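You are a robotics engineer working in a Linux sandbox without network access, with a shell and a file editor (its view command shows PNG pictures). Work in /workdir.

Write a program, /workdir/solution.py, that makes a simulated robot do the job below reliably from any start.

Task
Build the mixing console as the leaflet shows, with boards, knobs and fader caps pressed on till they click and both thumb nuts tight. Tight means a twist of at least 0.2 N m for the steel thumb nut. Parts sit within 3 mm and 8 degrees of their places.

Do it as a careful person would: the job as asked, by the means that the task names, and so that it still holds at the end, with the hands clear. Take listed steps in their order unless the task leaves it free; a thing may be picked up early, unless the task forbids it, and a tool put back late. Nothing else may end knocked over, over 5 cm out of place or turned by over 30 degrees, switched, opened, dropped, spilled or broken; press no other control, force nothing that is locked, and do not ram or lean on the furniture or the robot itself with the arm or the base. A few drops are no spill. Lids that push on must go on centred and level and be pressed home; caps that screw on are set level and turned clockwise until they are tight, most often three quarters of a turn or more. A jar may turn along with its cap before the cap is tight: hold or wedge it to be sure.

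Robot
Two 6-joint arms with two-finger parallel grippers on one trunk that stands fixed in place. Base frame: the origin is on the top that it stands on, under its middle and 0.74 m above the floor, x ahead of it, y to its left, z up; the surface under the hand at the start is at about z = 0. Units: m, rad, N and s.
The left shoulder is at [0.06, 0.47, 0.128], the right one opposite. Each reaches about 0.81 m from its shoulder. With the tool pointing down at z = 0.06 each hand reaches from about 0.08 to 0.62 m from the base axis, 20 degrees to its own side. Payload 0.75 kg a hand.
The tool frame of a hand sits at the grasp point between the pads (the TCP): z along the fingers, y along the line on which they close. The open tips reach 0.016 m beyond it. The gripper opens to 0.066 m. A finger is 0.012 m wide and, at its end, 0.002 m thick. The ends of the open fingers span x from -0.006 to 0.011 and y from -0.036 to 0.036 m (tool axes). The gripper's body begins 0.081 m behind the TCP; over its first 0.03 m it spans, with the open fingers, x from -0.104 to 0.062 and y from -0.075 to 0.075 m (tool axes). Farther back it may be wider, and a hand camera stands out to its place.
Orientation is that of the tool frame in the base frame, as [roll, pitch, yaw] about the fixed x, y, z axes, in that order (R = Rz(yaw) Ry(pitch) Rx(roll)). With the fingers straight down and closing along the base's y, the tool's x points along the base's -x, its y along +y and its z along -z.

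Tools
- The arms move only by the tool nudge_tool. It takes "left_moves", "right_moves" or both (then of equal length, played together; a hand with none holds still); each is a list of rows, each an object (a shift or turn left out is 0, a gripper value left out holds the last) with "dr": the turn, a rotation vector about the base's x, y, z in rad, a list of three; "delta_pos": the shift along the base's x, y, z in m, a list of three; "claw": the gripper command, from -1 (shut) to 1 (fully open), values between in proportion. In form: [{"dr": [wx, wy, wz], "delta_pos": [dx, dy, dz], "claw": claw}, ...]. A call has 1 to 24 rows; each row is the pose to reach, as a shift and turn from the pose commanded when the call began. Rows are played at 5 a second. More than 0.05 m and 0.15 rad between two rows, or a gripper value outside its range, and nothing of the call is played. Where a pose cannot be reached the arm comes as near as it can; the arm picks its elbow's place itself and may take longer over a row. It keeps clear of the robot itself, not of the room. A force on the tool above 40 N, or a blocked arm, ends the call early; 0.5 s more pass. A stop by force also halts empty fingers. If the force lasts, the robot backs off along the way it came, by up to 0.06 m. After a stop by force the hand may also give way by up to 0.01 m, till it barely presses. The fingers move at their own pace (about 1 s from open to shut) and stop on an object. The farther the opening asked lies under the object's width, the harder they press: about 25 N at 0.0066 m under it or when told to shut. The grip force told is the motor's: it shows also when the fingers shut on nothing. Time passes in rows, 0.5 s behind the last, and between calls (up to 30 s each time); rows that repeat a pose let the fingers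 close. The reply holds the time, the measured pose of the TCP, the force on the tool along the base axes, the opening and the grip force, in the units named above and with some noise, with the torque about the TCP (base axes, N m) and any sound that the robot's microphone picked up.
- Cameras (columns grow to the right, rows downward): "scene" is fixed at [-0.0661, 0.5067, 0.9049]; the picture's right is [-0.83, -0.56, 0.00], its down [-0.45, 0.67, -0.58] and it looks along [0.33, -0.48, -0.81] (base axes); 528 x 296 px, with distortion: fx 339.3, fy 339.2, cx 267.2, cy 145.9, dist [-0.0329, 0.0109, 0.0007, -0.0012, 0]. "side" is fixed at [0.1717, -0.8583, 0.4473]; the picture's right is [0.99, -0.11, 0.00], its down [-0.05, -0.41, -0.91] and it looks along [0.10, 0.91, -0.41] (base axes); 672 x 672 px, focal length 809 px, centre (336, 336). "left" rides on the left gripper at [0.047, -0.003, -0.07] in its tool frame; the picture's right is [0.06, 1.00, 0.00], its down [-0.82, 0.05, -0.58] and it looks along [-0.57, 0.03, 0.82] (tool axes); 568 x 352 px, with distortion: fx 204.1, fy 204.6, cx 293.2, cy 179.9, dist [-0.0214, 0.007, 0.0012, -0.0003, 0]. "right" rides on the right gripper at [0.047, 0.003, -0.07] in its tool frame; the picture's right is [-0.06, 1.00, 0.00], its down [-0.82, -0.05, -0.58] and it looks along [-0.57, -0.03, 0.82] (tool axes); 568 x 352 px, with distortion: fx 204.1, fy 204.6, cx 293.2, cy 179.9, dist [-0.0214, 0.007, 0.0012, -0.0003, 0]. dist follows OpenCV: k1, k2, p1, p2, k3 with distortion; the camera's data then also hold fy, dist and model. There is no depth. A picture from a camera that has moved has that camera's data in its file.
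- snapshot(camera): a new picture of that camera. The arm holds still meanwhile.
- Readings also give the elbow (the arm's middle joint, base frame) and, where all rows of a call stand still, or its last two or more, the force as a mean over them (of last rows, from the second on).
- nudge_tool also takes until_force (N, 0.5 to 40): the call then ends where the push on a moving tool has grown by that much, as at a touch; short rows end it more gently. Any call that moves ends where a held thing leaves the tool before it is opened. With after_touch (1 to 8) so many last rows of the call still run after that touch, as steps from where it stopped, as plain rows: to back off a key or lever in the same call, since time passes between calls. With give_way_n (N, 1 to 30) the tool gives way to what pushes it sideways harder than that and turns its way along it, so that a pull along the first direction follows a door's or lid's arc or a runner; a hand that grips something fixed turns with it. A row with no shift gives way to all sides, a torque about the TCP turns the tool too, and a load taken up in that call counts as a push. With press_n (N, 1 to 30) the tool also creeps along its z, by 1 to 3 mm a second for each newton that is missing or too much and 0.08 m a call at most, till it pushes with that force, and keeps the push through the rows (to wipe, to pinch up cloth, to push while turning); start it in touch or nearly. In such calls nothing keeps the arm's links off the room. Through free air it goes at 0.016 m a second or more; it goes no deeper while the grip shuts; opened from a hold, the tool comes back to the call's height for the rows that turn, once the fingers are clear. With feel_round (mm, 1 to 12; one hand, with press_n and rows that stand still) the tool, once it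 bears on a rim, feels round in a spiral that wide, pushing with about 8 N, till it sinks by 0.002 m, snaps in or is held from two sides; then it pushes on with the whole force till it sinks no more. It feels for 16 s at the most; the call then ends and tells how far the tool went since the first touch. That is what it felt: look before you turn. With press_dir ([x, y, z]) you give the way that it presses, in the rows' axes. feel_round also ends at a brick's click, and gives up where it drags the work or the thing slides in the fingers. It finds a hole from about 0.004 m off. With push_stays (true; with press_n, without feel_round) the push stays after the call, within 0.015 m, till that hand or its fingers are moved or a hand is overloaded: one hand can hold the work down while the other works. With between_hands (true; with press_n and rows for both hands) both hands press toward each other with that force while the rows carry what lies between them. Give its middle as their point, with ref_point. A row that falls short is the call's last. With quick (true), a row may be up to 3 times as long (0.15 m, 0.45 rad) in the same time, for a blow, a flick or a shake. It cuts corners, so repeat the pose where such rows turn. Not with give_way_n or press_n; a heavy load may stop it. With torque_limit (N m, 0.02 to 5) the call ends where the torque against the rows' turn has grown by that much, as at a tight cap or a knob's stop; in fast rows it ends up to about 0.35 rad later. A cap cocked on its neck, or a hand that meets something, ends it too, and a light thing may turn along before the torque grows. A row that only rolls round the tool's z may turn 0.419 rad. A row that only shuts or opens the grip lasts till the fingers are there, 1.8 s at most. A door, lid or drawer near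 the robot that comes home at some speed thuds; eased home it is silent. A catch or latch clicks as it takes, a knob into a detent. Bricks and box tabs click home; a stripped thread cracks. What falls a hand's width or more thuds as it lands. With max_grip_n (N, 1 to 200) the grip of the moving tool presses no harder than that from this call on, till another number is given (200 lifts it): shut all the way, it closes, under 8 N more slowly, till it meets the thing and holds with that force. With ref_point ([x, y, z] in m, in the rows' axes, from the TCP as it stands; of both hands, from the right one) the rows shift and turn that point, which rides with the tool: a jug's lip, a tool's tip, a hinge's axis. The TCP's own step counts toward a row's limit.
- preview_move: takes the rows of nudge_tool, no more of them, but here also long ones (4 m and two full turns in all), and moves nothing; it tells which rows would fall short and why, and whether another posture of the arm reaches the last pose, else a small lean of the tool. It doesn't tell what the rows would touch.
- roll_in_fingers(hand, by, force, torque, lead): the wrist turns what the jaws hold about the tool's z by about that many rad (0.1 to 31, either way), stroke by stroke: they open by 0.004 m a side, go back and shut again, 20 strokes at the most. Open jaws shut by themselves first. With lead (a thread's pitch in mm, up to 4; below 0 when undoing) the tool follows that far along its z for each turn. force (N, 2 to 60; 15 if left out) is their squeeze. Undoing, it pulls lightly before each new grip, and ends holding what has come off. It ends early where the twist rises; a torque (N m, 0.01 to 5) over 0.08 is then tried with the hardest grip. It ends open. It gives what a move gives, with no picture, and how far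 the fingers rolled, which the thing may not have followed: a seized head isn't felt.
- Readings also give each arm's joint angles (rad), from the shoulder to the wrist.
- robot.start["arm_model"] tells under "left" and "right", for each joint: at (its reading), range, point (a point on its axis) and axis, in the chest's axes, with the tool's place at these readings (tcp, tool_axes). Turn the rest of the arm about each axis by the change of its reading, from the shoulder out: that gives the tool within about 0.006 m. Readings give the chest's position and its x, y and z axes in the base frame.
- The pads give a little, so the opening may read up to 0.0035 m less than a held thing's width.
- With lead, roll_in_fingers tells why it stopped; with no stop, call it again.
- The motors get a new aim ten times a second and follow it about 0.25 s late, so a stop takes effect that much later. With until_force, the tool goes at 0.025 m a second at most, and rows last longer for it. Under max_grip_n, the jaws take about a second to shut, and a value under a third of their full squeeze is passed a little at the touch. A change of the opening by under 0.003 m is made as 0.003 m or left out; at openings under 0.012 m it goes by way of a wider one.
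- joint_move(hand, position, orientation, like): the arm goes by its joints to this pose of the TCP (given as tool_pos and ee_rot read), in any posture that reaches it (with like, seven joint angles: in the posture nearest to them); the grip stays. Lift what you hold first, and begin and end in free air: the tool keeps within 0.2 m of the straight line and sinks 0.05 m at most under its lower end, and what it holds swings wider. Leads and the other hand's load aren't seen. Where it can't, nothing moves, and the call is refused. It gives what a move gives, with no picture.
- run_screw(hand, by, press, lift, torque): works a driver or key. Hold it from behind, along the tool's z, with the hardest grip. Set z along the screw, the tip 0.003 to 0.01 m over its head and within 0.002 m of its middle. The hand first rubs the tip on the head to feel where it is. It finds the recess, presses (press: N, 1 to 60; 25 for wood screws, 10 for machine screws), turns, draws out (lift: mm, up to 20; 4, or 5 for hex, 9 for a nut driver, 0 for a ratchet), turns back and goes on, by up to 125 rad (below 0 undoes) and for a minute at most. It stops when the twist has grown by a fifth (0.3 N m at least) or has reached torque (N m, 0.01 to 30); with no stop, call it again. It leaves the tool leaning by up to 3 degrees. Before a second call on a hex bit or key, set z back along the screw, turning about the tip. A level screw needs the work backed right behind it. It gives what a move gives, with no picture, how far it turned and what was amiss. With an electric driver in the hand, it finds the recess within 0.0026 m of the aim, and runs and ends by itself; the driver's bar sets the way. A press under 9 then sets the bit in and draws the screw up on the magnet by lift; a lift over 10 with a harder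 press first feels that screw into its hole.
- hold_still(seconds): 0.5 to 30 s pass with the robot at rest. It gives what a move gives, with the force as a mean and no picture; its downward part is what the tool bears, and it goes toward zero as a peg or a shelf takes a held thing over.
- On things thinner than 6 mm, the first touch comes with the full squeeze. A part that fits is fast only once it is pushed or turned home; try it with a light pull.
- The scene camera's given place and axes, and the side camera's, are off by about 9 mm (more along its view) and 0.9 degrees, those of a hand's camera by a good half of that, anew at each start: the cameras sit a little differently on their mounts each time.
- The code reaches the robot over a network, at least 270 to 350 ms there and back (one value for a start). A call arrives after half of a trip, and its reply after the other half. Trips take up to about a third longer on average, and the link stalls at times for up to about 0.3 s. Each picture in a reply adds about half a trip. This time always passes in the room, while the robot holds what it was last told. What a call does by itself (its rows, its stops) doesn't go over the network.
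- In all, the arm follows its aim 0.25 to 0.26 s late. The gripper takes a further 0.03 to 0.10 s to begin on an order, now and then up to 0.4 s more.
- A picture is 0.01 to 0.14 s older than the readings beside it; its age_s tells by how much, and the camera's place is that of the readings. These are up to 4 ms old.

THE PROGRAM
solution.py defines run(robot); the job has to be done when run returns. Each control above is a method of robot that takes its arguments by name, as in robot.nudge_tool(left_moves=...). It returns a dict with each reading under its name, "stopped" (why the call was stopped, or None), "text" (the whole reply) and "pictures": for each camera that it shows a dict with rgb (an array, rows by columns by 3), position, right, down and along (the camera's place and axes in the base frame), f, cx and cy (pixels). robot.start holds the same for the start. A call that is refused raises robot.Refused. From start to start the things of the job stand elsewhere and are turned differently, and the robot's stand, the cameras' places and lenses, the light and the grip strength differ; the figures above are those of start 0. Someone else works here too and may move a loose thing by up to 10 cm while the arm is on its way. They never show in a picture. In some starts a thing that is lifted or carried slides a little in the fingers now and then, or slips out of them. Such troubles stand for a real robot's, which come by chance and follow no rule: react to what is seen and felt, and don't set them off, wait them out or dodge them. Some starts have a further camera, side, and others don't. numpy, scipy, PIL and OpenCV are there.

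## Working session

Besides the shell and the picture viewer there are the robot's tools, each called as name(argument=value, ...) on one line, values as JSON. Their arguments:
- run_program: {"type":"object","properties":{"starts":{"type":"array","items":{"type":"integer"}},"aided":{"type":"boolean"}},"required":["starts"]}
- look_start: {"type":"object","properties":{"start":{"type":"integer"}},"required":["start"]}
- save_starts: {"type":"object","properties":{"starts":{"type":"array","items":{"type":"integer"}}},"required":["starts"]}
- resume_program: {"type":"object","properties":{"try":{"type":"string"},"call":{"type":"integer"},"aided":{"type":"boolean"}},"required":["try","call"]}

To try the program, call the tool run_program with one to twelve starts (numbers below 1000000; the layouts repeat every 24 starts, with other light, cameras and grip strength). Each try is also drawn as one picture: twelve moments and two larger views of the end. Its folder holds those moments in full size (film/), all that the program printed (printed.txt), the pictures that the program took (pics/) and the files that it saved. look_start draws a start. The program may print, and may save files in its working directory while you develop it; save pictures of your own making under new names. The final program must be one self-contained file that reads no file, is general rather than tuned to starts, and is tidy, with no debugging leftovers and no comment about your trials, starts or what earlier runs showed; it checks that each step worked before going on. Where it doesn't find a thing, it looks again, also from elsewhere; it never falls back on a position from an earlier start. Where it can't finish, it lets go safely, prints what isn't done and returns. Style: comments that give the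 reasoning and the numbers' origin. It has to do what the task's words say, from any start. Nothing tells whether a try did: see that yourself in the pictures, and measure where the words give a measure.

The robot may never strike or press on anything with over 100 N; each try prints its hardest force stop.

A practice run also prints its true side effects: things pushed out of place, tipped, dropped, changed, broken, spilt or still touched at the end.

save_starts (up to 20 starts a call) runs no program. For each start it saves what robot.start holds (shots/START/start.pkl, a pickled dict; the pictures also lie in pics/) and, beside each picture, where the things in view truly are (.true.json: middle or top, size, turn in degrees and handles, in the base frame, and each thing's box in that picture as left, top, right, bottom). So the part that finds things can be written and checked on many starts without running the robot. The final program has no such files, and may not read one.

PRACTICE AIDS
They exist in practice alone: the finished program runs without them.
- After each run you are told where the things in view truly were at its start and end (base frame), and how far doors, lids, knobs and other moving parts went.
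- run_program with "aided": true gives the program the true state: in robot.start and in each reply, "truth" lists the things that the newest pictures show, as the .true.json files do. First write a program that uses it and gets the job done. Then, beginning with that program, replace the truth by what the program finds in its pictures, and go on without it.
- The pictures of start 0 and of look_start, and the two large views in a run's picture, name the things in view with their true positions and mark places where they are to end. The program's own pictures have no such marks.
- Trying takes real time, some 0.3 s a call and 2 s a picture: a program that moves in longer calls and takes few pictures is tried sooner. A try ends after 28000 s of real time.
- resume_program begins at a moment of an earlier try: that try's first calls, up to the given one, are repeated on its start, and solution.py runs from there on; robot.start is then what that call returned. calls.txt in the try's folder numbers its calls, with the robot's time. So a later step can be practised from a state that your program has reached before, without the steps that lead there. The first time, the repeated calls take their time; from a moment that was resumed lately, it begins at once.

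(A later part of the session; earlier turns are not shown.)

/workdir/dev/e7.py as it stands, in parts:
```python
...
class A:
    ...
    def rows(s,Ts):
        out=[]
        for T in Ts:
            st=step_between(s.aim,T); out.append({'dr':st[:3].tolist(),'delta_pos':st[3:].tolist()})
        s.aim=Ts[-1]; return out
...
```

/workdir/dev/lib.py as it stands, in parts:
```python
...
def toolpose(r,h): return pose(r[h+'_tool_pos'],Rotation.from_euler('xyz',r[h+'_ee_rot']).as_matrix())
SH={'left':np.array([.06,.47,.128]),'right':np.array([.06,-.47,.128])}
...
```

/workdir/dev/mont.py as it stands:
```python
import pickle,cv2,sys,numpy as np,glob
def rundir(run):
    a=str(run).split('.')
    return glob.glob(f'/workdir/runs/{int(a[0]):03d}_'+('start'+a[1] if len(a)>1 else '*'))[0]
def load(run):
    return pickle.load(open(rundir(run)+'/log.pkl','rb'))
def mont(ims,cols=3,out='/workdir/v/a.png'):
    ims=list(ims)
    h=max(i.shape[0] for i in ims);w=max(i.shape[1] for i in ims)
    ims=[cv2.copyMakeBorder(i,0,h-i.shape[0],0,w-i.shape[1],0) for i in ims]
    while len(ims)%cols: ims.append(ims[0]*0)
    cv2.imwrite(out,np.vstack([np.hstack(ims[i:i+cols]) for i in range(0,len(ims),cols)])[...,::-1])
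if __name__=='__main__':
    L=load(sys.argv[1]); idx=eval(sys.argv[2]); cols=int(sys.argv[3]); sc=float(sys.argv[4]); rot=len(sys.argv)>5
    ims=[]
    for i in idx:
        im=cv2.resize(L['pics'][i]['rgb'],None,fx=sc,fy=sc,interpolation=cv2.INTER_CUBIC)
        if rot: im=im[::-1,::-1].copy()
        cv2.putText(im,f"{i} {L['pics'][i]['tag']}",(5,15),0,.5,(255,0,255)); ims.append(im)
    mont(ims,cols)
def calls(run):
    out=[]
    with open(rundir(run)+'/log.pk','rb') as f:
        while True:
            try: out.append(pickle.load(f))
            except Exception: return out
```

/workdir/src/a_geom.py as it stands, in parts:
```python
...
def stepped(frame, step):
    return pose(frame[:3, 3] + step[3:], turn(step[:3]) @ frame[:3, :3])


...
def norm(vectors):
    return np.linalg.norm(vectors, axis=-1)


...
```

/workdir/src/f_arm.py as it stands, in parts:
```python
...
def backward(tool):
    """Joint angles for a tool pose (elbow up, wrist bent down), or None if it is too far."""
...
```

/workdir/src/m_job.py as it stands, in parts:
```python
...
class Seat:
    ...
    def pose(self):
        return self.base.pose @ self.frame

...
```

```bash
cd /workdir && cat src/m_job.py dev/dbg.py; cat nt dev/ov.py dev/ovc.py dev/ed.py dev/lib.py dev/mock.py
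```

```text
# ---------------------------------------------------------------------------
# Building the console.
# ---------------------------------------------------------------------------

# How far above its seat a part meets the frame, pins, stud, shaft or lever that guide it.
ENTRIES = {"meter": 5.7 * MM, "board": 9 * MM, "plate": 20 * MM, "nut": 12 * MM, "knob": 12 * MM, "cap": 10 * MM}
# Pushes (N) that are tried in turn till a part clicks.
PUSHES = {"board": (14, 20, 26), "knob": (16, 20, 25), "cap": (10, 15, 22)}
NUT_LEVEL = 36  # a nut drops this far down its stud before the thread takes it
# Where else (mm) a part is offered when it lands on top of its guide.
PECKS = [(0, 0), (1, 0), (-1, 0), (0, 1), (0, -1), (2, 0), (-2, 0), (1, 1), (-1, -1), (1, -1), (-1, 1), (0, 2), (0, -2)]


class Seat:
    """Where a part belongs: a place (mm) in the frame of the case or of a board."""

    def __init__(self, name, kind, base, place, colour=None):
        self.name, self.kind, self.colour, self.base = name, kind, colour, base
        self.frame, self.entry = pose(np.array(place) * MM), ENTRIES[kind]
        self.part, self.fast, self.done = None, False, False

    @property
    def pose(self):
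        return self.base.pose @ self.frame

    def offset(self, part):
        return twist_of(inverse(self.pose) @ part.pose)


class Builder(Worker):
    def __init__(self, robot):
        super().__init__(robot)
        case, boards = self.case, [part for part in self.parts if part.kind == "board"]
        # In the leaflet's order.
        self.seats = [Seat("meter", "meter", case, (0, METER_Y, FLOOR))]
        self.seats += [Seat(f"{colour} board", "board", case, (x, BOARD_Y, BOARD_LEVEL), colour)
                       for colour, x in LANES.items()]
        self.seats.append(Seat("faceplate", "plate", case, (0, 0, PLATE_LEVEL)))
        self.seats += [Seat(f"{where} thumb nut", "nut", case, (*stud, NUT_LEVEL))
                       for where, stud in zip(("front", "rear"), STUDS)]
        self.seats += [Seat(f"{board.colour} board's knob", "knob", board, (0, SHAFT_Y, 20)) for board in boards]
        self.seats += [Seat(f"{board.colour} fader cap", "cap", board, (0, LEVER_Y, 20), board.colour) for board in boards]

    @property
    def console(self):
        """The parts by which the console is tracked."""
        return [self.plate, self.case] if self.plate.parent is self.case else [self.case]

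    def fetch(self, seat):
        """Gets a part for a seat into a hand that can put it there, and returns that arm."""
        parts = [part for part in self.parts if part.loose and (part.kind, part.colour) == (seat.kind, seat.colour)]
        part = min(parts, key=lambda part: (not part.found, norm(part.place - seat.pose[:3, 3])))
        if not self.search([part], part.place):
            raise Setback(f"the {part.name} wasn't found")
        for _ in range(3):
            frames = turns_of(seat.frame, part.period)
            plan, stop = self.go_over(part, [seat.base.pose @ frame for frame in frames])
            self.pick(part, plan)
            if stop is None:
                seat.frame = frames[plan.end]
                return plan.arm
            self.put_down(plan.arm, stop)
        raise Setback(f"the {part.name} can't be brought within reach of its place")

    def look_at_seat(self, arm):
        seen = self.sight.look(arm, self.console + [arm.held])
        self.check_hold(arm, seen)
        if not any(seen[part] for part in self.console):
            raise Setback("the console isn't where it was")

    def insert(self, arm, seat):
        """Offers the held part to its guide with a light touch, at places a little apart, till it sinks."""
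        part = arm.held

        def goal(height, shift=(0, 0)):
            tool = raised(seat.pose, height) @ inverse(part.frame)
            return stepped(tool, np.r_[0, 0, 0, tool[:2, :2] @ shift * MM, 0])

        self.travel(arm, goal(0))
        self.look_at_seat(arm)
        arm.move(goal(seat.entry + 0.012), 0.01)
        self.look_at_seat(arm)
        for shift in PECKS:
            point = part.frame[:3, 3]
            arm.settle(goal(seat.entry + 4 * MM, shift), point, 0.35 * MM, part.shape.radius * (part.period > DEG))
            arm.creep(arm.miss(goal(seat.entry - 7 * MM, shift), point), point, free=False)
            note("  PECK", shift, seat.offset(part) * U, arm.force)  #DEV
            sunk = max(seat.entry - 4 * MM, seat.entry / 2)
            if seat.offset(part)[5] < sunk:
                self.look_at_seat(arm)
                note("  sunk?", seat.offset(part) * U)  #DEV
                if seat.offset(part)[5] < sunk and tilt_of(part.pose) < 6 * DEG:
                    return
            arm.creep(np.r_[0, 0, 0, 0, 0, seat.entry + 4 * MM - seat.offset(part)[5]], point, free=False)
            self.look_at_seat(arm)
            if tilt_of(part.pose) > 2 * DEG:
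                arm.move(goal(seat.entry + 0.01), 0.005)
        raise Setback(f"the {part.name} doesn't go in")

    def lower(self, arm, seat):
        """Slides the held part down its guide as far as it goes freely."""
        part = arm.held
        for _ in range(4):
            height = seat.offset(part)[5]
            if height < 2 * MM:
                return
            arm.move(raised(arm.tool.pose, -min(height + MM, 7 * MM)), 0.0025, free=False)
            note("  lower", seat.offset(part) * U, arm.force)  #DEV
            if seat.offset(part)[5] > height - MM:
                return

    def press(self, arm, point, forces):
        """Presses harder and harder till a click is heard."""
        for force in forces:
            if not self.link.clicks:
                arm.bear(force, point)
                note("  press", force, arm.force, arm.tool.pose[:3, 3] * 1e3, self.link.clicks)  #DEV
        return self.link.clicks > 0

    def put_in(self, seat):
        arm = self.fetch(seat)
        part, self.link.clicks = arm.held, 0
        self.insert(arm, seat)
        self.lower(arm, seat)
        # From here on the part stays in the console, whatever happens to the grip.
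        seat.part, point, part.leeway, arm.held = part, part.frame[:3, 3], spread([3, 3, 1], [1.5, 1.5, 4]), None
        part.reset(seat.frame, spread(0.3, 0.3), seat.base)
        try:
            self.press(arm, point, PUSHES.get(part.kind, ()))
        finally:
            self.release(arm)
        seat.fast = self.link.clicks > 0 and part.kind in PUSHES
        self.check_seat(arm, seat)

    def check_seat(self, arm, seat):
        part = seat.part
        self.travel(arm, arm.tool.pose)
        seen = self.sight.look(arm, [other for other in self.console if other is not part] + [part])
        note("SEATED", seat.name, seen[part], seat.fast, seat.offset(part) * U); check(part, "seated")  #DEV
        if not seen[part] and not seat.fast:
            part.lay_down(part.pose, 3, 2)
            seat.part, part.found = None, False
            raise Setback(f"the {part.name} isn't in its place")

    def hand_over(self, seat, tip, opening):
        """Brings the handier arm upright over a point (mm) of a seat. Returns it, and the tool's pose there."""
        planner, frames = self.planner(seat.part), [tool_at(np.array(tip) * MM, yaw * DEG) for yaw in range(0, 360, 30)]

        def cost(option):
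            arm, tool = option[0], seat.pose @ option[1]
            effort = planner.effort(arm, tool, opening)
            return effort if effort == np.inf else effort + 0.05 * abs(arm.angles_for(tool)[5]) + 0.1 * (arm in self.parked)

        arm, frame = min(itertools.product(self.arms, frames), key=cost)
        self.travel(arm, seat.pose @ frame)
        self.sight.look(arm, self.console)
        arm.move(raised(seat.pose @ frame, APPROACH), 0.015, opening)
        self.sight.look(arm, self.console)
        return arm, frame

    def press_on_top(self, seat):
        """Presses with the shut fingertips, which can't slide as a grip can."""
        tip = {"board": (0, 6, 12.6), "knob": (0, 0, 17), "cap": (0, 0, 12.5)}[seat.kind]
        arm, frame = self.hand_over(seat, tip, 0)
        self.link.clicks = 0
        arm.move(raised(seat.pose @ frame, 0.014), 0.005)
        arm.settle(raised(seat.pose @ frame, 0.008), UP * TIP, 0.7 * MM)
        arm.creep(arm.miss(seat.pose @ frame, UP * TIP), UP * TIP, free=False)
        seat.fast = self.press(arm, UP * TIP, (15, 22, 28, 33))
        arm.bear(0, UP * TIP)
        self.check_seat(arm, seat)

    def tighten(self, seat):
        arm, frame = self.hand_over(seat, (0, 0, 2), 0.036)
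        arm.move(raised(seat.pose @ frame, 5 * MM), 0.006)
        arm.settle(seat.pose @ frame, UP * TIP, 0.4 * MM)
        save_state(self, "tighten")  #DEV
        for _ in range(4):
            reply = self.link.call("roll_in_fingers", hand=arm.hand, by=31, torque=0.35, lead=1)
            arm.aims = arm.joints.readings + arm.bias
            said(reply); note("  rolled", arm.miss(seat.pose @ frame, UP * TIP) * U, arm.joints.readings)  #DEV
            self.sight.look(arm, self.console); check(seat.part); check(self.case)
            if "twist" in reply["text"] or "tight" in reply["text"]:
                break
        arm.move(raised(arm.tool.pose, APPROACH), 0.008)
        seat.frame = raised(seat.frame, -6 * MM)
        seat.part.reset(seat.frame, spread(0.3, 0.3), seat.base)
        seat.fast = True
        self.check_seat(arm, seat)

    def fill(self, seat):
        if seat.part is None:
            self.put_in(seat)
        if not seat.fast and seat.kind in PUSHES:
            self.press_on_top(seat)
        if not seat.fast and seat.kind == "nut":
            save_state(self, "nut on")  #DEV
            self.tighten(seat)
        seat.done = True

    def persist(self, step, *arguments):
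        """Tries a step again after each setback, some times at most."""
        for _ in range(6):
            try:
                self.recover()
                step(*arguments)
                return True
            except Setback as setback:
                note("SETBACK", setback); save_state(self, "setback")  #DEV
                print(f"Setback: {setback}.")
        return False

    def build(self):
        if self.case.found or self.persist(self.survey):
            for seat in self.seats:
                if not seat.done: note("SEAT", seat.name); save_state(self, seat.name)  #DEV
                # The parts under the faceplate have to be in before it goes on, and it before the rest.
                if not seat.done and not self.persist(self.fill, seat) and seat.kind in ("meter", "board", "plate"):
                    break
        for arm in self.arms:
            self.persist(self.park, arm)
        missing = [seat.name for seat in self.seats if not seat.done]
        print(f"Not done: {', '.join(missing)}." if missing else "The console is built.")


def run(robot):
    Builder(robot).build()


# ---- development helpers ----
import os, pickle, time, traceback, io, sys, json, types
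np.set_printoptions(precision=1, suppress=True, linewidth=220)
cv2.setNumThreads(1)
U = np.r_[[1 / DEG] * 3, [1e3] * 3]
class DBG: n = 0; truth = None; t = 0; fits = []; cands = []; moves = []; stop_at = None
def note(*a):
    print(f"[{DBG.n} {DBG.t:.0f}s]", *[round(float(x), 2) if isinstance(x, (float, np.floating)) else x for x in a], file=open("notes.txt", "a"))
def show(view, sc=2):
    im = cv2.resize(view.rgb, None, fx=sc, fy=sc, interpolation=cv2.INTER_CUBIC)
    for p, f in DBG.fits:
        if not hasattr(f, 'dev'): continue
        px, ac = f.dev['edges'].locate(view, f.frame)
        for p, m in zip(px, f.dev['matched']): cv2.circle(im, tuple(int(v) for v in np.rint(((p + .5) * sc - .5) * 8)), 7, (0, 255, 255) if m else (255, 0, 255), -1, cv2.LINE_AA, 3)
    os.makedirs('ov', exist_ok=True); cv2.imwrite(f'ov/{DBG.n}.jpg', im[..., ::-1])
    note('  look', *[f"{p.name} {f.share:.2f}/{f.count} {norm(f.moved[3:]) * 1e3:.1f};" for p, f in DBG.fits if f.count])
    if DBG.cands: note('  cands', *[f"{n} {s:.2f}/{sh:.2f}/{c} {at * 100};" for n, s, sh, c, at in DBG.cands])
    DBG.fits, DBG.cands = [], []
class Spy:
    def __init__(s, robot): s.r = robot; s.start = robot.start; s.Refused = robot.Refused; DBG.truth = robot.start.get('truth')
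    def __getattr__(s, name):
        def f(**k):
            r = getattr(s.r, name)(**k); DBG.n += 1; DBG.t = r.get('time_s', DBG.t)
            if r.get('truth'): DBG.truth = r['truth']
            with open('log.pk', 'ab') as o: pickle.dump((DBG.n, name, k, r), o)
            return r
        return f
def kind_of(n):
    for k, v in (('case', 'case'), ('face', 'plate'), ('board', 'board'), ('meter', 'meter'), ('cap', 'cap'), ('knob', 'knob'), ('nut', 'nut')):
        if k in n: return v, (n.split()[0] if v in ('board', 'cap') else None)
def true_pose(t):
    T = pose([t['centre'][0], t['centre'][1], t['foot_top_z'][0]], yaw=t['yaw'] * DEG)
    return T @ pose([0, -.0015, 0]) if 'case' in t['name'] else T
def check(part, tag=''):
    if not DBG.truth: return
    c = apply(part.pose, part.shape.centre + ([0, .0015, 0] if part.kind == 'case' else 0))
    T = [t for t in DBG.truth if kind_of(t['name']) == (part.kind, part.colour)]
    if not T: return
    t = min(T, key=lambda t: norm(t['centre'] - c))
    note('  CHECK', tag, part.name, 'est', c * 1e3, 'true-est', (t['centre'] - c) * 1e3, 'yaw', yaw_of(part.pose) / DEG, t['yaw'], 'tilt', tilt_of(part.pose) / DEG, t['tilt'])
def said(r):
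    keys = ('time_s', 'left_', 'right_', 'chest', 'left joints', 'right joints')
    note('  SAID', r['stopped'], '|', ' / '.join(l for l in r['text'].split('\n') if l and not l.startswith(keys))[:600], {k: v for k, v in r.items() if not k.startswith(keys) and k not in ('text', 'pictures', 'truth', 'stopped')})
def trail(a, r):
    if r['stopped'] or r.get('heard') or 'short' in r['text']: said(r)
class Pk(pickle.Pickler):
    def persistent_id(s, o):
        if type(o) is Spy: return 'robot'
        if isinstance(o, type) and globals().get(o.__name__) is o and o is not Rotation: return o.__name__
class Stop(BaseException): pass
def save_state(job, tag):
    os.makedirs('st', exist_ok=True)
    with open(f'st/{DBG.n}.pk', 'wb') as f: Pk(f).dump(job)
    open('/workdir/states.txt', 'a').write(json.dumps([DBG.t, DBG.last, os.getcwd(), DBG.n, tag]) + '\n')
    pickle.dump(DBG.moves, open('moves.pk', 'wb'))
    if tag == DBG.stop_at: raise Stop()
def load_state(path, robot):
    class Un(pickle.Unpickler):
        def persistent_load(s, i): return robot if i == 'robot' else globals()[i]
    return Un(open(path, 'rb')).load()
def run(robot):
    robot = Spy(robot); DBG.last = None; cfg = json.load(open('/workdir/cfg.json')); DBG.stop_at = cfg.get('stop_at')
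    pickle.dump(robot.start, open('start.pk', 'wb'))
    try:
        if robot.start.get('time_s', 1) > 0.5:
            job = load_state(cfg['state'], robot); DBG.n = int(os.path.basename(cfg['state'])[:-3]); exec(cfg.get('fix', ''), dict(globals(), job=job))
        else: job = Builder(robot)
        if hasattr(type(robot.r), 'mock'): robot.r.mock(job, globals())
        job.build()
    except Stop: pass
    except Exception: note('CRASH', traceback.format_exc()); print('CRASH', traceback.format_exc()[-300:])
    note('END cpu', time.process_time()); pickle.dump(DBG.moves, open('moves.pk', 'wb'))
#!/bin/bash
# nt run.start from to [grep pattern] : notes between two call numbers
d=$(ls -d /workdir/runs/$(printf %03d ${1%%.*})_start${1##*.}); awk -v a=$2 -v b=$3 '/^\[/{n=substr($1,2)+0} n>=a&&n<=b' $d/notes.txt | grep -E "${4:-.}" | sed -E 's/^\[([0-9]+) [0-9]+s\] +/\1 /; s/ +/ /g; s/\[ /[/g; s/ \]/]/g' | cut -c1-${W:-200}
# overlays: python3 dev/ov.py cols scale run:idx,...
from mont import *
ims=[]; sc=float(sys.argv[2])
for a in sys.argv[3:]:
    run,idx=a.split(':')
    for i in idx.split(','):
        im=cv2.imread(f'{rundir(run)}/ov/{i}.jpg')
        if im is None: print('no',i); continue
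        im=cv2.resize(im[:560,:,::-1],None,fx=sc,fy=sc,interpolation=cv2.INTER_AREA); cv2.putText(im,f'{run}:{i}',(5,15),0,.5,(255,0,255)); ims.append(im)
mont(ims,int(sys.argv[1]))
# cropped overlays round the fingers: python3 dev/ovc.py cols run:idx,...
from mont import *
ims=[]
for a in sys.argv[2:]:
    run,idx=a.split(':')
    for i in idx.split(','):
        im=cv2.imread(f'{rundir(run)}/ov/{i}.jpg')
        if im is None: print('no',i); continue
        im=im[140:460,400:780,::-1].copy(); cv2.putText(im,f'{run}:{i}',(5,15),0,.5,(255,0,255)); ims.append(im)
mont(ims,int(sys.argv[1]))
def sub(f,a,b,n=1):
    f='/workdir/'+f; s=open(f).read(); assert a in s,(f,a); open(f,'w').write(s.replace(a,b,n))
def between(f,a,z,b):
    f='/workdir/'+f; s=open(f).read(); i=s.index(a); j=s.index(z,i) if z else len(s); open(f,'w').write(s[:i]+b+s[j:])
import os
os.environ["OMP_NUM_THREADS"]=os.environ["OPENBLAS_NUM_THREADS"]="1"
import sys,glob,os,pickle
sys.path.insert(0,'/workdir/dev')
from mont import *
for f in sorted(glob.glob('/workdir/src/[a-y]_*.py')): exec(compile(open(f).read(),f,'exec'))
exec(compile(open('/workdir/dev/dbg.py').read(),'/workdir/dev/dbg.py','exec'))
np.set_printoptions(precision=3,suppress=True,linewidth=200)
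from scipy.optimize import least_squares
def campose(p):
    R=np.array([p['right'],p['down'],p['along']]).T; u,_,v=np.linalg.svd(R); return pose(p['position'],u@v)
def toolpose(r,h): return pose(r[h+'_tool_pos'],Rotation.from_euler('xyz',r[h+'_ee_rot']).as_matrix())
SH={'left':np.array([.06,.47,.128]),'right':np.array([.06,-.47,.128])}
U=np.r_[[1/DEG]*3,[1e3]*3]
# perfect perception and no physics: checks flow and planner
import sys,runpy,os,json,time
from lib import *
class R:
    class Refused(Exception): pass
    def __init__(s,n):
        s.start=pickle.load(open(f'/workdir/shots/{n}/start.pkl','rb')); s.T={h:toolpose(s.start,h) for h in HANDS}; s.op={h:.066 for h in HANDS}; s.n=int(n)
        s.things=json.load(open(f'/workdir/shots/{n}/pics/000_scene.true.json'))['things']
        for h in HANDS: q=backward(pose(-SH[h])@s.T[h]); s.T[h]=pose(SH[h])@forward(q-sag(q))[0]
    def mock(s,job,G):
        s.job=job; S=job.sight; s.G=G
        for t in s.things:
            p=[p for p in S.parts if (p.kind,p.colour)==kind_of(t['name']) and not p.found][0]; p.lay_down(true_pose(t),1,1)
        ks=[p for p in S.parts if p.kind=='knob']; ks[3].lay_down(ks[2].pose@pose([0,0,0]),1,1); ks[3].frame[1,3]+=.045
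        if s.n%24==23: job.leaflet.lay_down(pose([-.10,-.09,0],yaw=88*DEG)@LEAFLET_REST,1,1)
        else: job.leaflet.lay_down(pose([max(.44,max(p.place[0] for p in S.parts if -.25<p.place[1]<.19)+.035)+.04,-.03,0],yaw=-90*DEG)@LEAFLET_REST,1,1)
        C=G['Sight']; C.check_mount=lambda *a:None; C.track=lambda *a:True; C.check_way_round=lambda *a:None; C.take_stock=lambda *a:None; G['show']=lambda *a:None; G['save_state']=lambda *a:None
        pk=G['Worker'].pick
        def pick(w,part,plan): s.width=plan.grip.width; pk(w,part,plan)
        G['Worker'].pick=pick
        br=G['Arm'].bear
        def bear(a,f,*k): br(a,f,*k); job.link.clicks+=f>(26 if s.n==0 else 17)
        G['Arm'].bear=bear
        job.persist(job.survey)
    def snapshot(s,camera):
        p=dict(s.start['pictures'][camera]); C=s.read(camera)@MOUNTS[camera]; p.update(position=C[:3,3],right=C[:3,0],down=C[:3,1],along=C[:3,2],rgb=p['rgb'][:8,:8])
        return dict(pictures={camera:p},stopped=None,text='')
    def read(s,h):
        q=backward(pose(-SH[h])@s.T[h]); return pose(SH[h])@forward(q+sag(q+sag(q)))[0]
    def roll_in_fingers(s,**k): return dict(s.nudge_tool(),text='twist')
    def nudge_tool(s,**k):
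        r=dict(s.start); r['stopped']=None; r['pictures']={}; r['text']=''; del r['arm_model']
        for h in HANDS:
            if h+'_moves' in k:
                m=k[h+'_moves']; assert 1<=len(m)<=24,len(m); json.dumps(k); Ts=[s.T[h]]+[stepped(s.T[h],np.r_[x['dr'],x['delta_pos']]) for x in m]
                for a,b in zip(Ts,Ts[1:]):
                    st=step_between(a,b); assert norm(st[3:])<=.05 and norm(st[:3])<=(.419 if norm(st[3:])<1e-3 else .15),st
                s.T[h]=Ts[-1]; s.start['time_s']+=len(m)*.2+.9
                for x in m:
                    if 'claw' in x: s.op[h]=(x['claw']+1)*.033 or s.width
            T=s.read(h); r[h+'_tool_pos']=T[:3,3]; r[h+'_ee_rot']=Rotation.from_matrix(T[:3,:3]).as_euler('xyz'); r[h+'_opening']=s.op[h]; r[h+'_ft_torque']=[0,0,.4]
        return r
for n in sys.argv[1:]:
    os.system(f'rm -rf /tmp/m_start{n}; mkdir /tmp/m_start{n}'); os.chdir(f'/tmp/m_start{n}'); t=time.process_time(); print(n,end=' '); runpy.run_path('/workdir/solution.py')['run'](R(n))
    N=open('notes.txt').read(); print('   ',N.split('\n')[-2].split(']')[0],'cpu',round(time.process_time()-t),'relays',[''.join(w[0] for w in l.split('DOWN')[1].split('[')[0].split()) for l in N.split('\n') if 'PUT DOWN' in l],'routes',N.count('route'),flush=True)
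```

View /workdir/start0/pics/000_side.png

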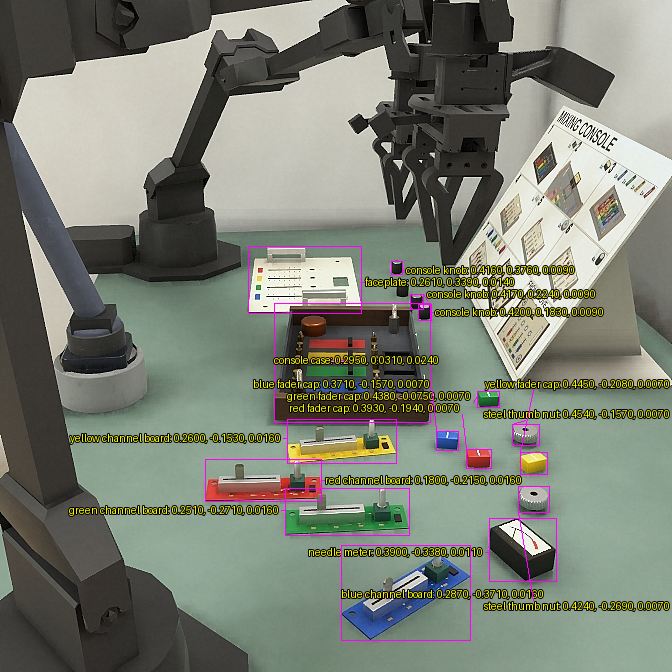

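```bash
cd /workdir && ls runs runs/014_start2 && du -sh runs && df -h . | tail -1 && W=170 ./nt 14.2 56 135
```

```text
runs:
004_start0
005_start0
006_start2
006_start20
006_start3
006_start7
007_start2
007_start20
008_start0
008_start2
008_start20
008_start3
009_start1
009_start4
009_start5
009_start9
010_start1
010_start9
011_start2
011_start20
011_start3
012_start1
013_start0
013_start2
013_start5
014_start2
014_start5

runs/014_start2:
calls.txt
film
film.png
log.pk
moves.pk
notes.txt
ov
pics
printed.txt
solution.py
st
start.pk
1.6G	runs
/dev/vda        252G  3.3G   78G   5% /
57 GONE nut
57 look red board 0.93/122 1.1; meter 0.94/113 0.6; red cap 1.00/50 0.5; blue cap 1.00/48 0.4; nut 0.71/29 0.5; nut 0.39/37 1.4;
57 cands nut 0.75/0.40/34 [44.9 -27.7]; nut 0.56/0.00/43 [41.2 -31.]; nut 0.54/0.00/43 [41.2 -32.9]; nut 0.52/0.09/63 [39.1 -51.8];
57 way round meter 0.94 0.68
59 look meter 0.93/141 2.0;
60 settle [0.1 0.1 -0. -0.7 0.4 -3.6]
61 settle [0. -0.1 0.1 0.1 -0.1 -1.1]
62 shut 46.8
62 CHECK shut meter est [353.1 -339.7 10.6] true-est [-0.1 -3.3 0.4] yaw -74.77 -75.0 tilt 0.0 0
64 look meter 0.99/199 1.6;
64 inhand [-0.1 0. -0. -0.7 0. 1.9] 46.8
64 CHECK held meter est [350.4 -339.3 40.9] true-est [0.6 -2.7 0.1] yaw -74.97 -75.0 tilt 0.3 0
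67 look case 0.99/730 0.5; meter 0.99/193 0.7;
67 inhand [-0.1 0.1 -0. -0.9 0. 2.1] 46.8
67 CHECK held meter est [296. 24.6 85.2] true-est [2. -2.6 0.8] yaw -96.5 -97.0 tilt 0.17 0
69 look case 0.92/823 0.2; meter 0.78/191 0.4;
69 inhand [-0.1 0.1 -0. -0.9 0. 2.2] 46.8
69 CHECK held meter est [296. 27.9 34.5] true-est [2. -2.9 1.5] yaw -96.64 -97.0 tilt 0.09 0
69 settle [-0.1 0. 0.1 -0.6 -1.1 -8.2]
70 settle [0.3 -0.1 0. -0.7 -0.6 -2.7]
71 settle [0.7 -0.6 0.1 1.4 1.8 -0.1]
72 settle [0.1 -0.1 0. -0.5 -0.8 -0.4]
73 settle [0.5 -0.4 -0. 0.1 1.1 -0.5]
75 PECK (0, 0) [-0.4 -0.5 -0. -0.2 0.2 -0.9] [4.9 8.9 4.6]
76 look case 0.86/833 0.3; meter 0.89/88 0.3;
76 inhand [-0.1 0. -0. -0.9 0. 2.1] 46.8
76 CHECK held meter est [295.9 27.4 15.9] true-est [2.1 -2.4 1.1] yaw -96.58 -97.0 tilt 0.65 1
76 sunk? [-0.3 -0.6 -0. -0.6 0.3 -0.7]
82 look case 0.94/732 0.2; meter 0.63/53 0.8;
82 SEATED meter True False [-0. -0.1 -0. -0.2 -0. 0.]
82 CHECK seated meter est [295.6 27.1 16.6] true-est [2.4 -2.1 0.4] yaw -96.59 -97.0 tilt 0.09 0
82 SEAT red board
82 PLAN red board 0.77 right open 26.0 grip 0.16 margin 0.42 0.18 None
85 look case 0.84/470 1.1; red board 0.99/213 0.2; yellow board 0.94/176 0.2; green board 0.95/235 0.4; blue board 0.97/123 0.4; red cap 0.91/48 0.4; green cap 0.86/54 0.
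85 cands nut 0.61/0.07/46 [30.9 -18.1]; nut 0.57/0.09/46 [32.9 -22.9]; nut 0.56/0.00/66 [33. -32.1]; nut 0.57/0.10/43 [30.1 -17.8];
85 way round red board 0.99 0.59
87 look red board 0.98/311 0.2;
88 settle [0. -0.1 0.1 0.9 -0. -4.5]
89 settle [0.3 -0.2 -0.2 0.7 -0.4 1.1]
90 shut 10.9
90 CHECK shut red board est [253.1 -218.7 16.] true-est [0.9 -2.3 0.] yaw -90.95 -91.0 tilt 0.0 0
92 look red board 0.93/351 0.2;
92 inhand [0.7 0.2 0.1 1.1 0.1 -0.7] 10.9
92 CHECK held red board est [252.3 -220.5 47.3] true-est [0.7 -2.5 -0.3] yaw -91.06 -91.0 tilt 0.25 0
95 SLID red board 0.9 0.93 8.86 [1.9 -0.2 -0. 0. 0.4 -1.5]
95 look case 0.96/641 0.2; red board 0.93/361 1.5;
95 inhand [0.5 2.2 0.1 0.5 0.1 0.6] 10.9
95 CHECK held red board est [221. 86.3 79.8] true-est [2. -2.3 0.2] yaw -96.29 -97.0 tilt 1.82 2
97 look case 0.94/658 0.3; red board 0.94/361 0.1;
97 inhand [0.4 2.2 0.1 0.5 0.1 0.6] 10.9
97 CHECK held red board est [226.7 95.7 50.] true-est [2.3 -2.7 0.] yaw -96.54 -97.0 tilt 0.06 0
97 settle [-0. -0.1 0. 0.4 -0.6 -9.]
98 settle [0.9 0. 0. -0.5 0.7 3.1]
99 settle [0.2 0. 0.1 -0.4 -0.3 -5.]
100 settle [0.6 -0.3 -0.1 0.3 0.4 2.6]
101 settle [-0.3 -0. 0.1 -0.5 -1.1 -9.]
103 PECK (0, 0) [-0.3 -1.1 -0. -0.2 0.2 1.] [0.7 8.2 6.1]
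104 look case 0.86/738 0.4; red board 0.86/350 0.1;
104 inhand [0.4 2.2 0.1 0.5 0.1 0.5] 10.9
104 CHECK held red board est [227.5 95.7 29.3] true-est [2.5 -2.7 -0.3] yaw -96.5 -97.0 tilt 1.17 1
104 sunk? [-0.3 -1.1 0. -0.4 0.3 1.4]
105 press 14 [0.6 3. 14.] [229.3 95.7 33.8] 0
106 SAID None | heard: snap / stops so far: 1 {'heard': 'snap', 'stops so far': 1}
106 press 20 [1.8 8. 20.5] [228.9 95.2 33.] 1
112 look case 0.94/698 0.2; red board 0.90/279 0.6;
112 SEATED red board True True [0. 0.1 -0. -0. -0.1 0.]
112 CHECK seated red board est [227. 95.1 28.] true-est [3. -2.1 -0.] yaw -96.53 -97.0 tilt 0.04 0
112 SEAT yellow board
112 PLAN yellow board 0.04 right open 26.0 grip 0.0 margin 0.59 0.42 None
115 CHECK found nut est [382.3 -81.7 7.] true-est [0.7 -3.3 -0.] yaw 15.47 -90.0 tilt 0.0 0
115 look case 0.82/650 1.5; yellow board 0.93/252 0.6; green board 0.71/107 1.0; blue board 0.96/166 0.1; red cap 1.00/27 0.2; green cap 1.00/27 0.3; nut 0.79/35 2.0;
115 cands nut 0.98/0.79/35 [38.1 -8.2]; nut 0.63/0.00/36 [29. -16.]; nut 0.62/0.06/42 [28.4 -15.2]; nut 0.60/0.08/31 [34.5 -11.2]; nut 0.61/0.09/37 [30.4 -15.9];
115 way round yellow board 0.93 0.72
117 look yellow board 0.96/340 0.4;
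118 settle [0.4 -0.1 -0. 0.2 0.3 -3.4]
119 settle [0.7 -0.2 0. 0.1 0.7 -0.9]
120 shut 10.9
120 CHECK shut yellow board est [199.6 -151.3 16.] true-est [1.4 -2.7 -0.] yaw -86.82 -87.0 tilt 0.0 0
122 look yellow board 0.93/302 0.5;
122 inhand [-0.3 -0.3 0.2 -0.2 -0.1 1.] 10.9
122 CHECK held yellow board est [200.2 -151.3 47.3] true-est [0.8 -1.7 -0.3] yaw -86.94 -87.0 tilt 0.35 0
125 look case 0.93/625 0.3; yellow board 0.87/302 1.1;
125 inhand [-0.3 -0.2 0.2 -0.2 -0.1 1.5] 10.9
125 CHECK held yellow board est [221.2 56.6 86.5] true-est [2.8 -2.6 -0.5] yaw -96.43 -97.0 tilt 0.19 0
127 look case 0.86/589 0.2; yellow board 0.93/303 0.5;
127 inhand [-0.3 -0.2 0.2 -0.2 -0.1 1.6] 10.9
127 CHECK held yellow board est [222.2 54.3 45.3] true-est [2.8 -2.3 -0.3] yaw -96.51 -97.0 tilt 0.15 0
127 settle [0.1 0. -0. 0.3 1.1 -4.3]
128 settle [-0. 0. 0.3 0.2 -0.1 -1.7]
129 settle [-0.1 0.1 0. -0.8 -0.5 0.3]
130 settle [0.1 -0. 0. -0.1 0. -0.]
131 PECK (0, 0) [-0.3 -0.6 -0. -0.2 -0.6 2.7] [1.2 6. -0.1]
132 look case 0.85/533 0.1; yellow board 0.85/300 0.3;
132 inhand [-0.3 -0.2 0.1 -0.2 -0.1 1.7] 10.9
132 CHECK held yellow board est [222.2 55.8 30.7] true-est [2.8 -2.8 -0.7] yaw -96.55 -97.0 tilt 0.61 1
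132 sunk? [-0.2 -0.6 -0. -0.2 -0.4 2.7]
133 lower [-0.3 -0.3 -0. -0.4 -0.7 1.7] [1.5 7.4 3.7]
134 press 14 [0.7 2.3 10.6] [227.7 54.8 36.3] 0
135 press 20 [1. 1.9 15.8] [227.7 54.7 36.2] 0
```

```bash
cd /workdir/dev && cat > mv1.py <<'E'
from lib import *
np.set_printoptions(precision=1,suppress=True,linewidth=200)
M=pickle.load(open('/workdir/runs/014_start2/moves.pk','rb'))
print(len(M))
f=lambda v:' '.join(f'{x*1e3:6.1f}' for x in v)
for n,h,s,t,p,free,b,r in M:
    if 64<=n<=135 and (p<0.011 or 1): print(n,h[0],f'{p*1e3:4.1f}',int(free),'want',f(np.clip(t,-.9,.9)),'| err',f(r-s-t),'| b1',f(b[:3]))
E
python3 mv1.py
```

```text
2671
65 r 20.0 1 want    0.1  -73.1  -71.2    0.1  144.3   -0.2 | err   -1.3   -1.4    4.2    1.3   -3.7   -4.6 | b1    1.8  -20.0    1.8
66 r 35.0 1 want  707.6  795.0 -900.0   -1.0  434.4  900.0 | err   -2.9   -8.0    5.5    0.7    6.2   -5.9 | b1    2.6  -37.7   -0.7
68 r 10.0 1 want    2.6   30.7  114.0   -0.2 -147.2    4.3 | err    0.1    3.5   -7.2    0.5    1.5    1.8 | b1    4.3  -33.0   -4.0
70 r  2.5 1 want    0.0   15.0    0.0    0.2   -1.4   -1.0 | err   -0.6   -4.8   -0.4   -0.4   -1.2    0.4 | b1    4.2  -35.1    0.3
71 r  2.5 1 want    0.0    5.0    0.0    1.9    1.2   -1.1 | err   -0.3   -6.2   11.4    2.9   -1.2    0.2 | b1    4.6  -32.2    0.6
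72 r  2.5 1 want    0.0   -0.1    0.0   -2.2   -9.9   -0.6 | err    0.2   -0.3   -0.5   -1.2   -3.3    0.5 | b1    4.7  -28.6   -6.3
73 r  2.5 1 want    0.0    0.0    0.0    0.8    4.0   -0.1 | err   -0.6    1.4   -2.8   -0.1    7.2   -0.7 | b1    4.6  -28.4   -6.0
74 r  2.5 1 want    0.0   -0.0    0.0    1.7   -4.4   -0.2 | err    0.7   -0.1   -1.3    0.8   -0.7    1.4 | b1    5.0  -29.3   -4.3
75 r  2.5 0 want    0.0   21.6    0.0   -2.4   -8.4   -0.4 | err   -0.6   -6.0    9.9    1.1  -11.2   -0.3 | b1    4.6  -29.2   -3.5
79 r  8.0 1 want   -0.0  -23.7  -57.2   -0.0   80.9    0.1 | err   -0.1   -7.8    5.7    1.2   -2.9   -0.6 | b1    4.6  -29.2   -3.5
80 r 20.0 1 want   -0.1  -10.0 -166.0   -0.0  176.0    0.4 | err    0.0    3.5   23.0   -1.4   -7.9   -3.7 | b1    4.7  -24.5   -6.9
81 r 35.0 1 want    0.0   -3.8  -22.4    1.2    7.2    3.9 | err    0.1  -12.9   -2.2    2.5   -1.6    2.5 | b1    4.6  -26.9  -20.7
84 r 35.0 1 want -106.7 -888.0  900.0 -209.2 -565.4 -900.0 | err   -6.5    6.1  -18.2    3.6    0.8  -10.9 | b1    4.6   -0.6  -19.4
86 r 20.0 1 want    5.9  117.3  145.0  -42.5 -246.4   79.2 | err   -3.1   14.9   -9.4   -0.7    4.6   -1.7 | b1    8.5   -3.8   -8.5
88 r  6.0 1 want    3.9   45.4   42.8  -26.5  -95.4   36.2 | err    2.3    0.8    0.7    0.6    0.5    4.1 | b1   10.3  -12.6   -2.9
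89 r  2.5 1 want    0.0   15.5    0.0   -8.5   -9.8    5.7 | err    0.5    2.3    1.3    2.9   -4.4   -4.1 | b1    9.0  -13.2   -3.3
91 r  8.0 1 want   -0.0  -72.6  -37.5   28.6  106.5  -40.0 | err    1.0   -8.4    5.3   -2.5    3.2    6.9 | b1    8.7  -14.5   -4.1
93 r 20.0 1 want   -0.1  -80.8  -67.7   26.8  144.5  -43.2 | err    0.9   -2.6    1.5   -2.2   -1.6    2.1 | b1    8.0   -9.5   -7.3
94 r 35.0 1 want  326.3  900.0 -900.0   14.3  694.2  284.6 | err    5.3   -1.7   23.2    2.7  -14.0    3.5 | b1    7.5  -29.1   -8.2
96 r 10.0 1 want  -17.4   63.4  -23.6   30.9  -50.1   -1.9 | err    1.2    0.0   -2.6   -1.3   -1.4    1.7 | b1    4.3  -28.9  -22.1
98 r  2.5 1 want    0.0   15.5    0.0   -2.3   -4.4    0.6 | err   -0.0    2.4    6.1   -2.8   -4.3    1.6 | b1    3.6  -28.9  -20.6
99 r  2.5 1 want    0.0   -5.5    0.0    3.0   -0.0   -0.7 | err   -0.4   -7.1   -2.7   -0.3    3.8    0.2 | b1    3.6  -30.3  -24.3
100 r  2.5 1 want    0.0    8.4    0.0    1.5   -1.9   -0.8 | err   -0.5   -2.1   12.6    2.4   -8.8    0.1 | b1    3.9  -26.1  -22.6
101 r  2.5 1 want    0.0   -4.4    0.0   -1.0   -0.1    1.1 | err   -0.5  -10.9   -8.5    0.4    7.3   -0.4 | b1    4.2  -24.8  -30.1
102 r  2.5 1 want    0.0   15.2    0.0    1.0   -1.0   -1.0 | err    0.0    0.2   -7.7   -0.7    4.8   -1.4 | b1    4.5  -18.2  -25.0
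103 r  2.5 0 want    0.0   22.4    0.0    0.7   -8.3    2.0 | err   -0.4    4.7   -6.0    0.3    1.4   -0.3 | b1    4.5  -18.3  -20.4
109 r  8.0 1 want    0.3  -19.2  -62.5   -0.6   80.6  -13.5 | err   -0.6  -18.5   26.5   -0.5  -11.1    0.7 | b1    4.5  -18.1  -20.4
110 r 20.0 1 want    1.5  -88.2  -10.7   -2.0   97.6  -15.5 | err   -1.2    8.8  -21.2    0.9    8.6   -1.4 | b1    4.8   -5.8  -36.4
111 r 35.0 1 want    1.4   -7.5   18.6   -1.2   -7.1    1.4 | err    3.6    4.2   -2.8   -1.1   -1.0    3.7 | b1    5.5  -11.0  -23.7
114 r 35.0 1 want -196.8 -879.6  900.0  170.6 -532.0  900.0 | err   -0.3   15.0  -18.9   -3.6    9.2   -3.8 | b1    3.4    4.0  -21.9
116 r 20.0 1 want    0.4   88.8  141.9    4.0 -244.3    6.1 | err   -2.3   19.0  -10.3   -0.4    7.1   -1.9 | b1    3.6   -4.7  -10.6
118 r  6.0 1 want    2.5   30.2   42.5   -0.1  -88.8    2.9 | err    0.8    7.0   -3.7   -1.7    4.5    1.8 | b1    4.9  -16.0   -4.4
119 r  2.5 1 want    0.0    9.7    0.0   -0.4   -7.2    0.3 | err   -0.9   -2.3   -0.4    1.1    5.1   -1.5 | b1    4.4  -20.2   -2.2
121 r  8.0 1 want    0.0  -60.1  -36.5    0.2   96.7   -0.4 | err    0.2   -3.4   -0.3   -1.5   -1.3   -0.2 | b1    5.0  -18.8   -2.0
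123 r 20.0 1 want    0.0  -67.6  -66.3    0.3  133.9   -0.7 | err    0.3   -8.6    9.1    0.1   -0.3   -1.3 | b1    4.8  -16.8   -1.8
124 r 35.0 1 want  114.7  710.4 -900.0    7.7  422.6  281.8 | err    2.6    7.7  -10.2    0.3    4.6    0.0 | b1    4.7  -27.9   -7.2
126 r 10.0 1 want   -2.5    9.2  108.5   -0.9 -120.5   -1.0 | err   -0.3   -0.7   13.4    0.9  -10.6    0.8 | b1    3.1  -32.4   -1.1
128 r  2.5 1 want    0.0    7.7    0.0    0.2   -8.5    0.5 | err    0.2   -3.4    0.4    0.5    1.0    5.1 | b1    3.3  -32.1   -9.2
129 r  2.5 1 want    0.0    3.1    0.0   -0.9   -1.5   -4.9 | err   -0.7    0.1    0.8   -0.9   -4.1   -0.4 | b1    3.2  -30.1   -9.4
130 r  2.5 1 want    0.0    0.0    0.0    2.7    3.0   -0.7 | err    0.1    1.4   -3.7   -0.6    3.8    0.3 | b1    3.6  -30.1   -9.9
131 r  2.5 0 want    0.0   20.0    0.0    0.4   -9.3   -0.2 | err    0.0   -1.3    0.2    2.6   -0.7    0.1 | b1    3.5  -30.9   -7.6
133 r  2.5 0 want   -0.0    3.3    6.3    0.0   -9.6   -0.1 | err   -0.6   -5.9    2.1    2.9   -0.1   -1.2 | b1    3.5  -30.9   -7.6
```

```bash
cd /workdir/dev && cat > mv2.py <<'E'
from lib import *
import sys
np.set_printoptions(precision=1,suppress=True,linewidth=200)
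def load(run,N):
    d=rundir(run); out=[]
    with open(d+'/log.pk','rb') as f:
        while len(out)<N:
            try: n,name,k,r=pickle.load(f)
            except EOFError: break
            r.pop('pictures',None); out.append((n,name,k,r))
    return pickle.load(open(d+'/start.pk','rb')),out
if __name__=='__main__':
  st,L=load(sys.argv[1],int(sys.argv[2])); h='right'
  C=pose(-SH[h])@toolpose(st,h); rows=[]
  for n,name,k,r in L:
    if name=='nudge_tool' and h+'_moves' in k:
        m=k[h+'_moves'][-1]; C=stepped(C,np.r_[m['dr'],m['delta_pos']]); T=pose(-SH[h])@toolpose(r,h)
        if r['stopped']: print('stop',n); break
        rows.append((n,C,T,np.array(r[h+'_joint angles'])))
  def res(x):
    out=[]
    for n,C,T,j in rows:
        a=backward(stepped(C,x[:6])); q=backward(T)
        out.append((a-q) if a is not None else np.ones(6)*.1)
    return np.array(out)
  def f(x):
    R=res(x).copy(); reach=np.array([norm(T[:2,3]) for _,_,T,_ in rows]); R[:,1]-=x[6]+x[7]*reach; R[:,2]-=x[8]
    return (R/np.array([2.5,15,5,3,4,3.5])*1e3).ravel()
  x=least_squares(f,np.zeros(9),loss='soft_l1').x; print(x*1e3); R=res(x)
  fm=lambda v:' '.join(f'{a*1e3:6.1f}' for a in v)
  for (n,C,T,j),r in zip(rows,R):
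    if int(sys.argv[3])<=n<=int(sys.argv[4]): print(n,'aim-read',fm(r),'| q',fm(backward(T)[[1,2,4]]),'| j',fm(j[[1,3,5]]-backward(T)[[1,2,4]]))
  print((f(x).reshape(-1,6)*[2.5,15,5,3,4,3.5]).std(axis=0))
E
python3 mv2.py 14.2 230 64 120
```

```text
[ 14.3 -14.8   1.3   3.6   0.5   7.6   2.8 -48.9 -16.6]
65 aim-read   -0.3  -10.4  -21.7    3.1    5.9    2.8 | q  -33.7 2066.1 1114.7 | j    0.7   -1.1    0.3
66 aim-read   -2.5  -19.4  -33.6    3.3    2.4    2.3 | q  753.3  840.0 1555.8 | j    0.7   -0.0   -0.8
68 aim-read   -3.7  -29.6  -18.3    3.1    1.0   -1.9 | q  787.4  946.2 1410.2 | j   -0.4   -0.2   -0.2
70 aim-read   -3.0  -23.5  -20.7    3.6    2.8   -1.4 | q  797.5  945.4 1408.5 | j    0.5    0.6   -0.5
71 aim-read   -3.0  -19.2  -32.3    0.5    3.6   -1.4 | q  796.3  956.8 1408.5 | j    1.7   -0.8   -0.5
72 aim-read   -3.3  -21.6  -27.1    2.9    6.3   -1.9 | q  796.0  956.3 1395.3 | j    2.0   -1.3    0.7
73 aim-read   -2.6  -23.0  -24.5    2.5   -2.2   -1.0 | q  797.3  953.5 1406.5 | j    0.7    1.5    0.5
74 aim-read   -3.5  -22.4  -24.4    1.7    1.4   -2.7 | q  797.2  952.2 1401.4 | j   -1.2    2.8   -1.4
75 aim-read   -2.5  -16.8  -34.4    0.8   12.2   -1.7 | q  812.9  962.0 1381.9 | j    4.1   -6.0    4.1
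77 aim-read   -3.1  -19.3  -30.5    2.7    5.6   -2.2 | q  812.4  962.3 1381.8 | j    2.6   -4.3    2.2
78 aim-read   -2.9  -19.4  -30.0    2.7    5.2   -2.1 | q  812.5  961.8 1382.2 | j    2.5   -3.8    1.8
79 aim-read   -3.1  -13.4  -32.7    0.8    4.9   -1.4 | q  780.9  910.4 1460.1 | j   -0.9    2.6   -1.1
80 aim-read   -3.2  -14.9  -62.8    2.7   15.9    2.2 | q  774.2  767.7 1628.1 | j    0.8    2.3   -1.1
81 aim-read   -3.4   -0.2  -52.4   -0.2   14.7   -1.9 | q  757.4  743.2 1633.6 | j   -1.4    1.8   -1.6
83 aim-read    1.6  -34.7    2.4  -22.1  -21.0   10.8 | q  -30.6 1982.0 1095.7 | j   -0.4    2.0   -2.7
84 aim-read    6.0  -16.5    4.5  -20.4  -26.5   23.6 | q -124.6 2090.3 1068.4 | j   -1.4    2.7   -3.4
86 aim-read    6.5  -29.1    8.0  -24.7  -30.4   28.6 | q    8.2 2225.3  826.2 | j    0.8    1.7   -0.2
88 aim-read    3.0  -23.8    4.1  -29.6  -28.9   28.3 | q   54.5 2267.9  732.8 | j    1.5   -0.9   -1.8
89 aim-read    3.3  -25.8    3.2  -33.0  -24.3   34.9 | q   72.3 2269.2  718.6 | j    0.7   -0.2    0.4
90 aim-read    3.9  -25.9    3.6  -34.8  -27.6   34.9 | q   72.3 2268.7  721.9 | j    0.7    0.3   -0.9
91 aim-read    2.5  -16.6   -2.3  -24.4  -29.3   20.9 | q   -8.7 2236.7  831.5 | j   -0.3    1.3   -0.5
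93 aim-read    2.1  -17.2   -2.6  -19.0  -26.4   16.4 | q  -92.0 2169.7  975.8 | j   -1.0    1.3   -1.8
94 aim-read    1.6  -52.4   12.3  -26.1  -29.8   11.6 | q  952.0  530.1 1656.7 | j   -3.0    7.9   -5.7
96 aim-read    2.5  -55.3   27.0  -23.8  -35.7   11.6 | q 1013.5  510.1 1602.0 | j    0.5   -0.1   -2.0
98 aim-read    3.0  -58.6   21.7  -21.6  -32.8   11.1 | q 1035.4  507.5 1600.0 | j   -0.4    2.5   -3.0
99 aim-read    3.4  -50.4   26.4  -22.4  -38.1   11.4 | q 1022.8  504.9 1603.7 | j    0.2   -0.9    0.3
100 aim-read    3.7  -51.3   13.1  -24.9  -28.0   11.4 | q 1029.1  517.4 1593.0 | j    0.9    0.6   -0.0
101 aim-read    4.0  -40.7   25.8  -24.4  -38.3   11.8 | q 1013.7  509.0 1600.2 | j   -1.7    6.0   -3.2
102 aim-read    3.8  -45.7   30.8  -23.5  -40.6   13.1 | q 1029.2  501.2 1604.0 | j    0.8   -2.2    2.0
103 aim-read    4.3  -51.0   34.9  -24.2  -40.6   13.3 | q 1056.4  495.1 1597.2 | j   -0.4    1.9   -2.2
105 aim-read    3.5   -3.9   27.2  -16.6  -29.8   13.6 | q 1047.6  513.2 1584.4 | j   -2.6    3.8   -1.4
106 aim-read    3.4   13.7   27.6  -13.5  -29.7   11.4 | q 1041.6  527.6 1576.2 | j   -1.6    3.4   -2.2
107 aim-read    4.0  -41.8   20.3  -24.3  -32.9   12.6 | q 1038.9  533.0 1571.7 | j   -1.9    6.0   -4.7
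108 aim-read    3.9  -39.6   16.1  -23.6  -36.0   12.1 | q 1036.7  537.1 1574.7 | j    0.3    0.9   -1.7
109 aim-read    4.4  -28.6    4.3  -22.8  -29.1   11.2 | q  998.8  501.4 1644.0 | j   -1.8    4.6   -3.0
110 aim-read    5.4  -41.6   31.3  -23.3  -39.8   10.3 | q  919.1  470.3 1750.0 | j   -3.1    5.7   -3.0
111 aim-read    1.3  -41.6   24.3  -21.9  -34.6    6.0 | q  915.9  486.0 1741.9 | j   -0.9    3.0   -1.9
113 aim-read   -6.4  -28.1   -7.6   -2.0   -4.6   10.3 | q  109.0 1801.1 1240.8 | j    1.0    1.9    0.2
114 aim-read   -7.3   -7.7  -16.6    1.1    4.2   -2.4 | q   52.4 1878.7 1218.7 | j    1.6   -0.7    1.3
116 aim-read   -5.2  -22.8  -12.0    0.0    1.4   -2.0 | q  161.3 2008.4  989.4 | j    0.7    0.6    0.6
118 aim-read   -7.0  -22.9  -11.8    1.6   -0.0   -4.7 | q  198.6 2047.4  905.1 | j    0.4    1.6   -1.1
119 aim-read   -5.7  -18.0  -12.8   -0.2   -3.2   -2.3 | q  206.0 2047.1  903.0 | j   -0.0    1.9   -2.0
120 aim-read   -6.3  -16.6  -14.1    0.8   -0.7   -3.6 | q  204.6 2048.3  900.5 | j    1.4   -1.3    0.5
[ 5.6 13.8 16.   9.8 13.1  9. ]
```

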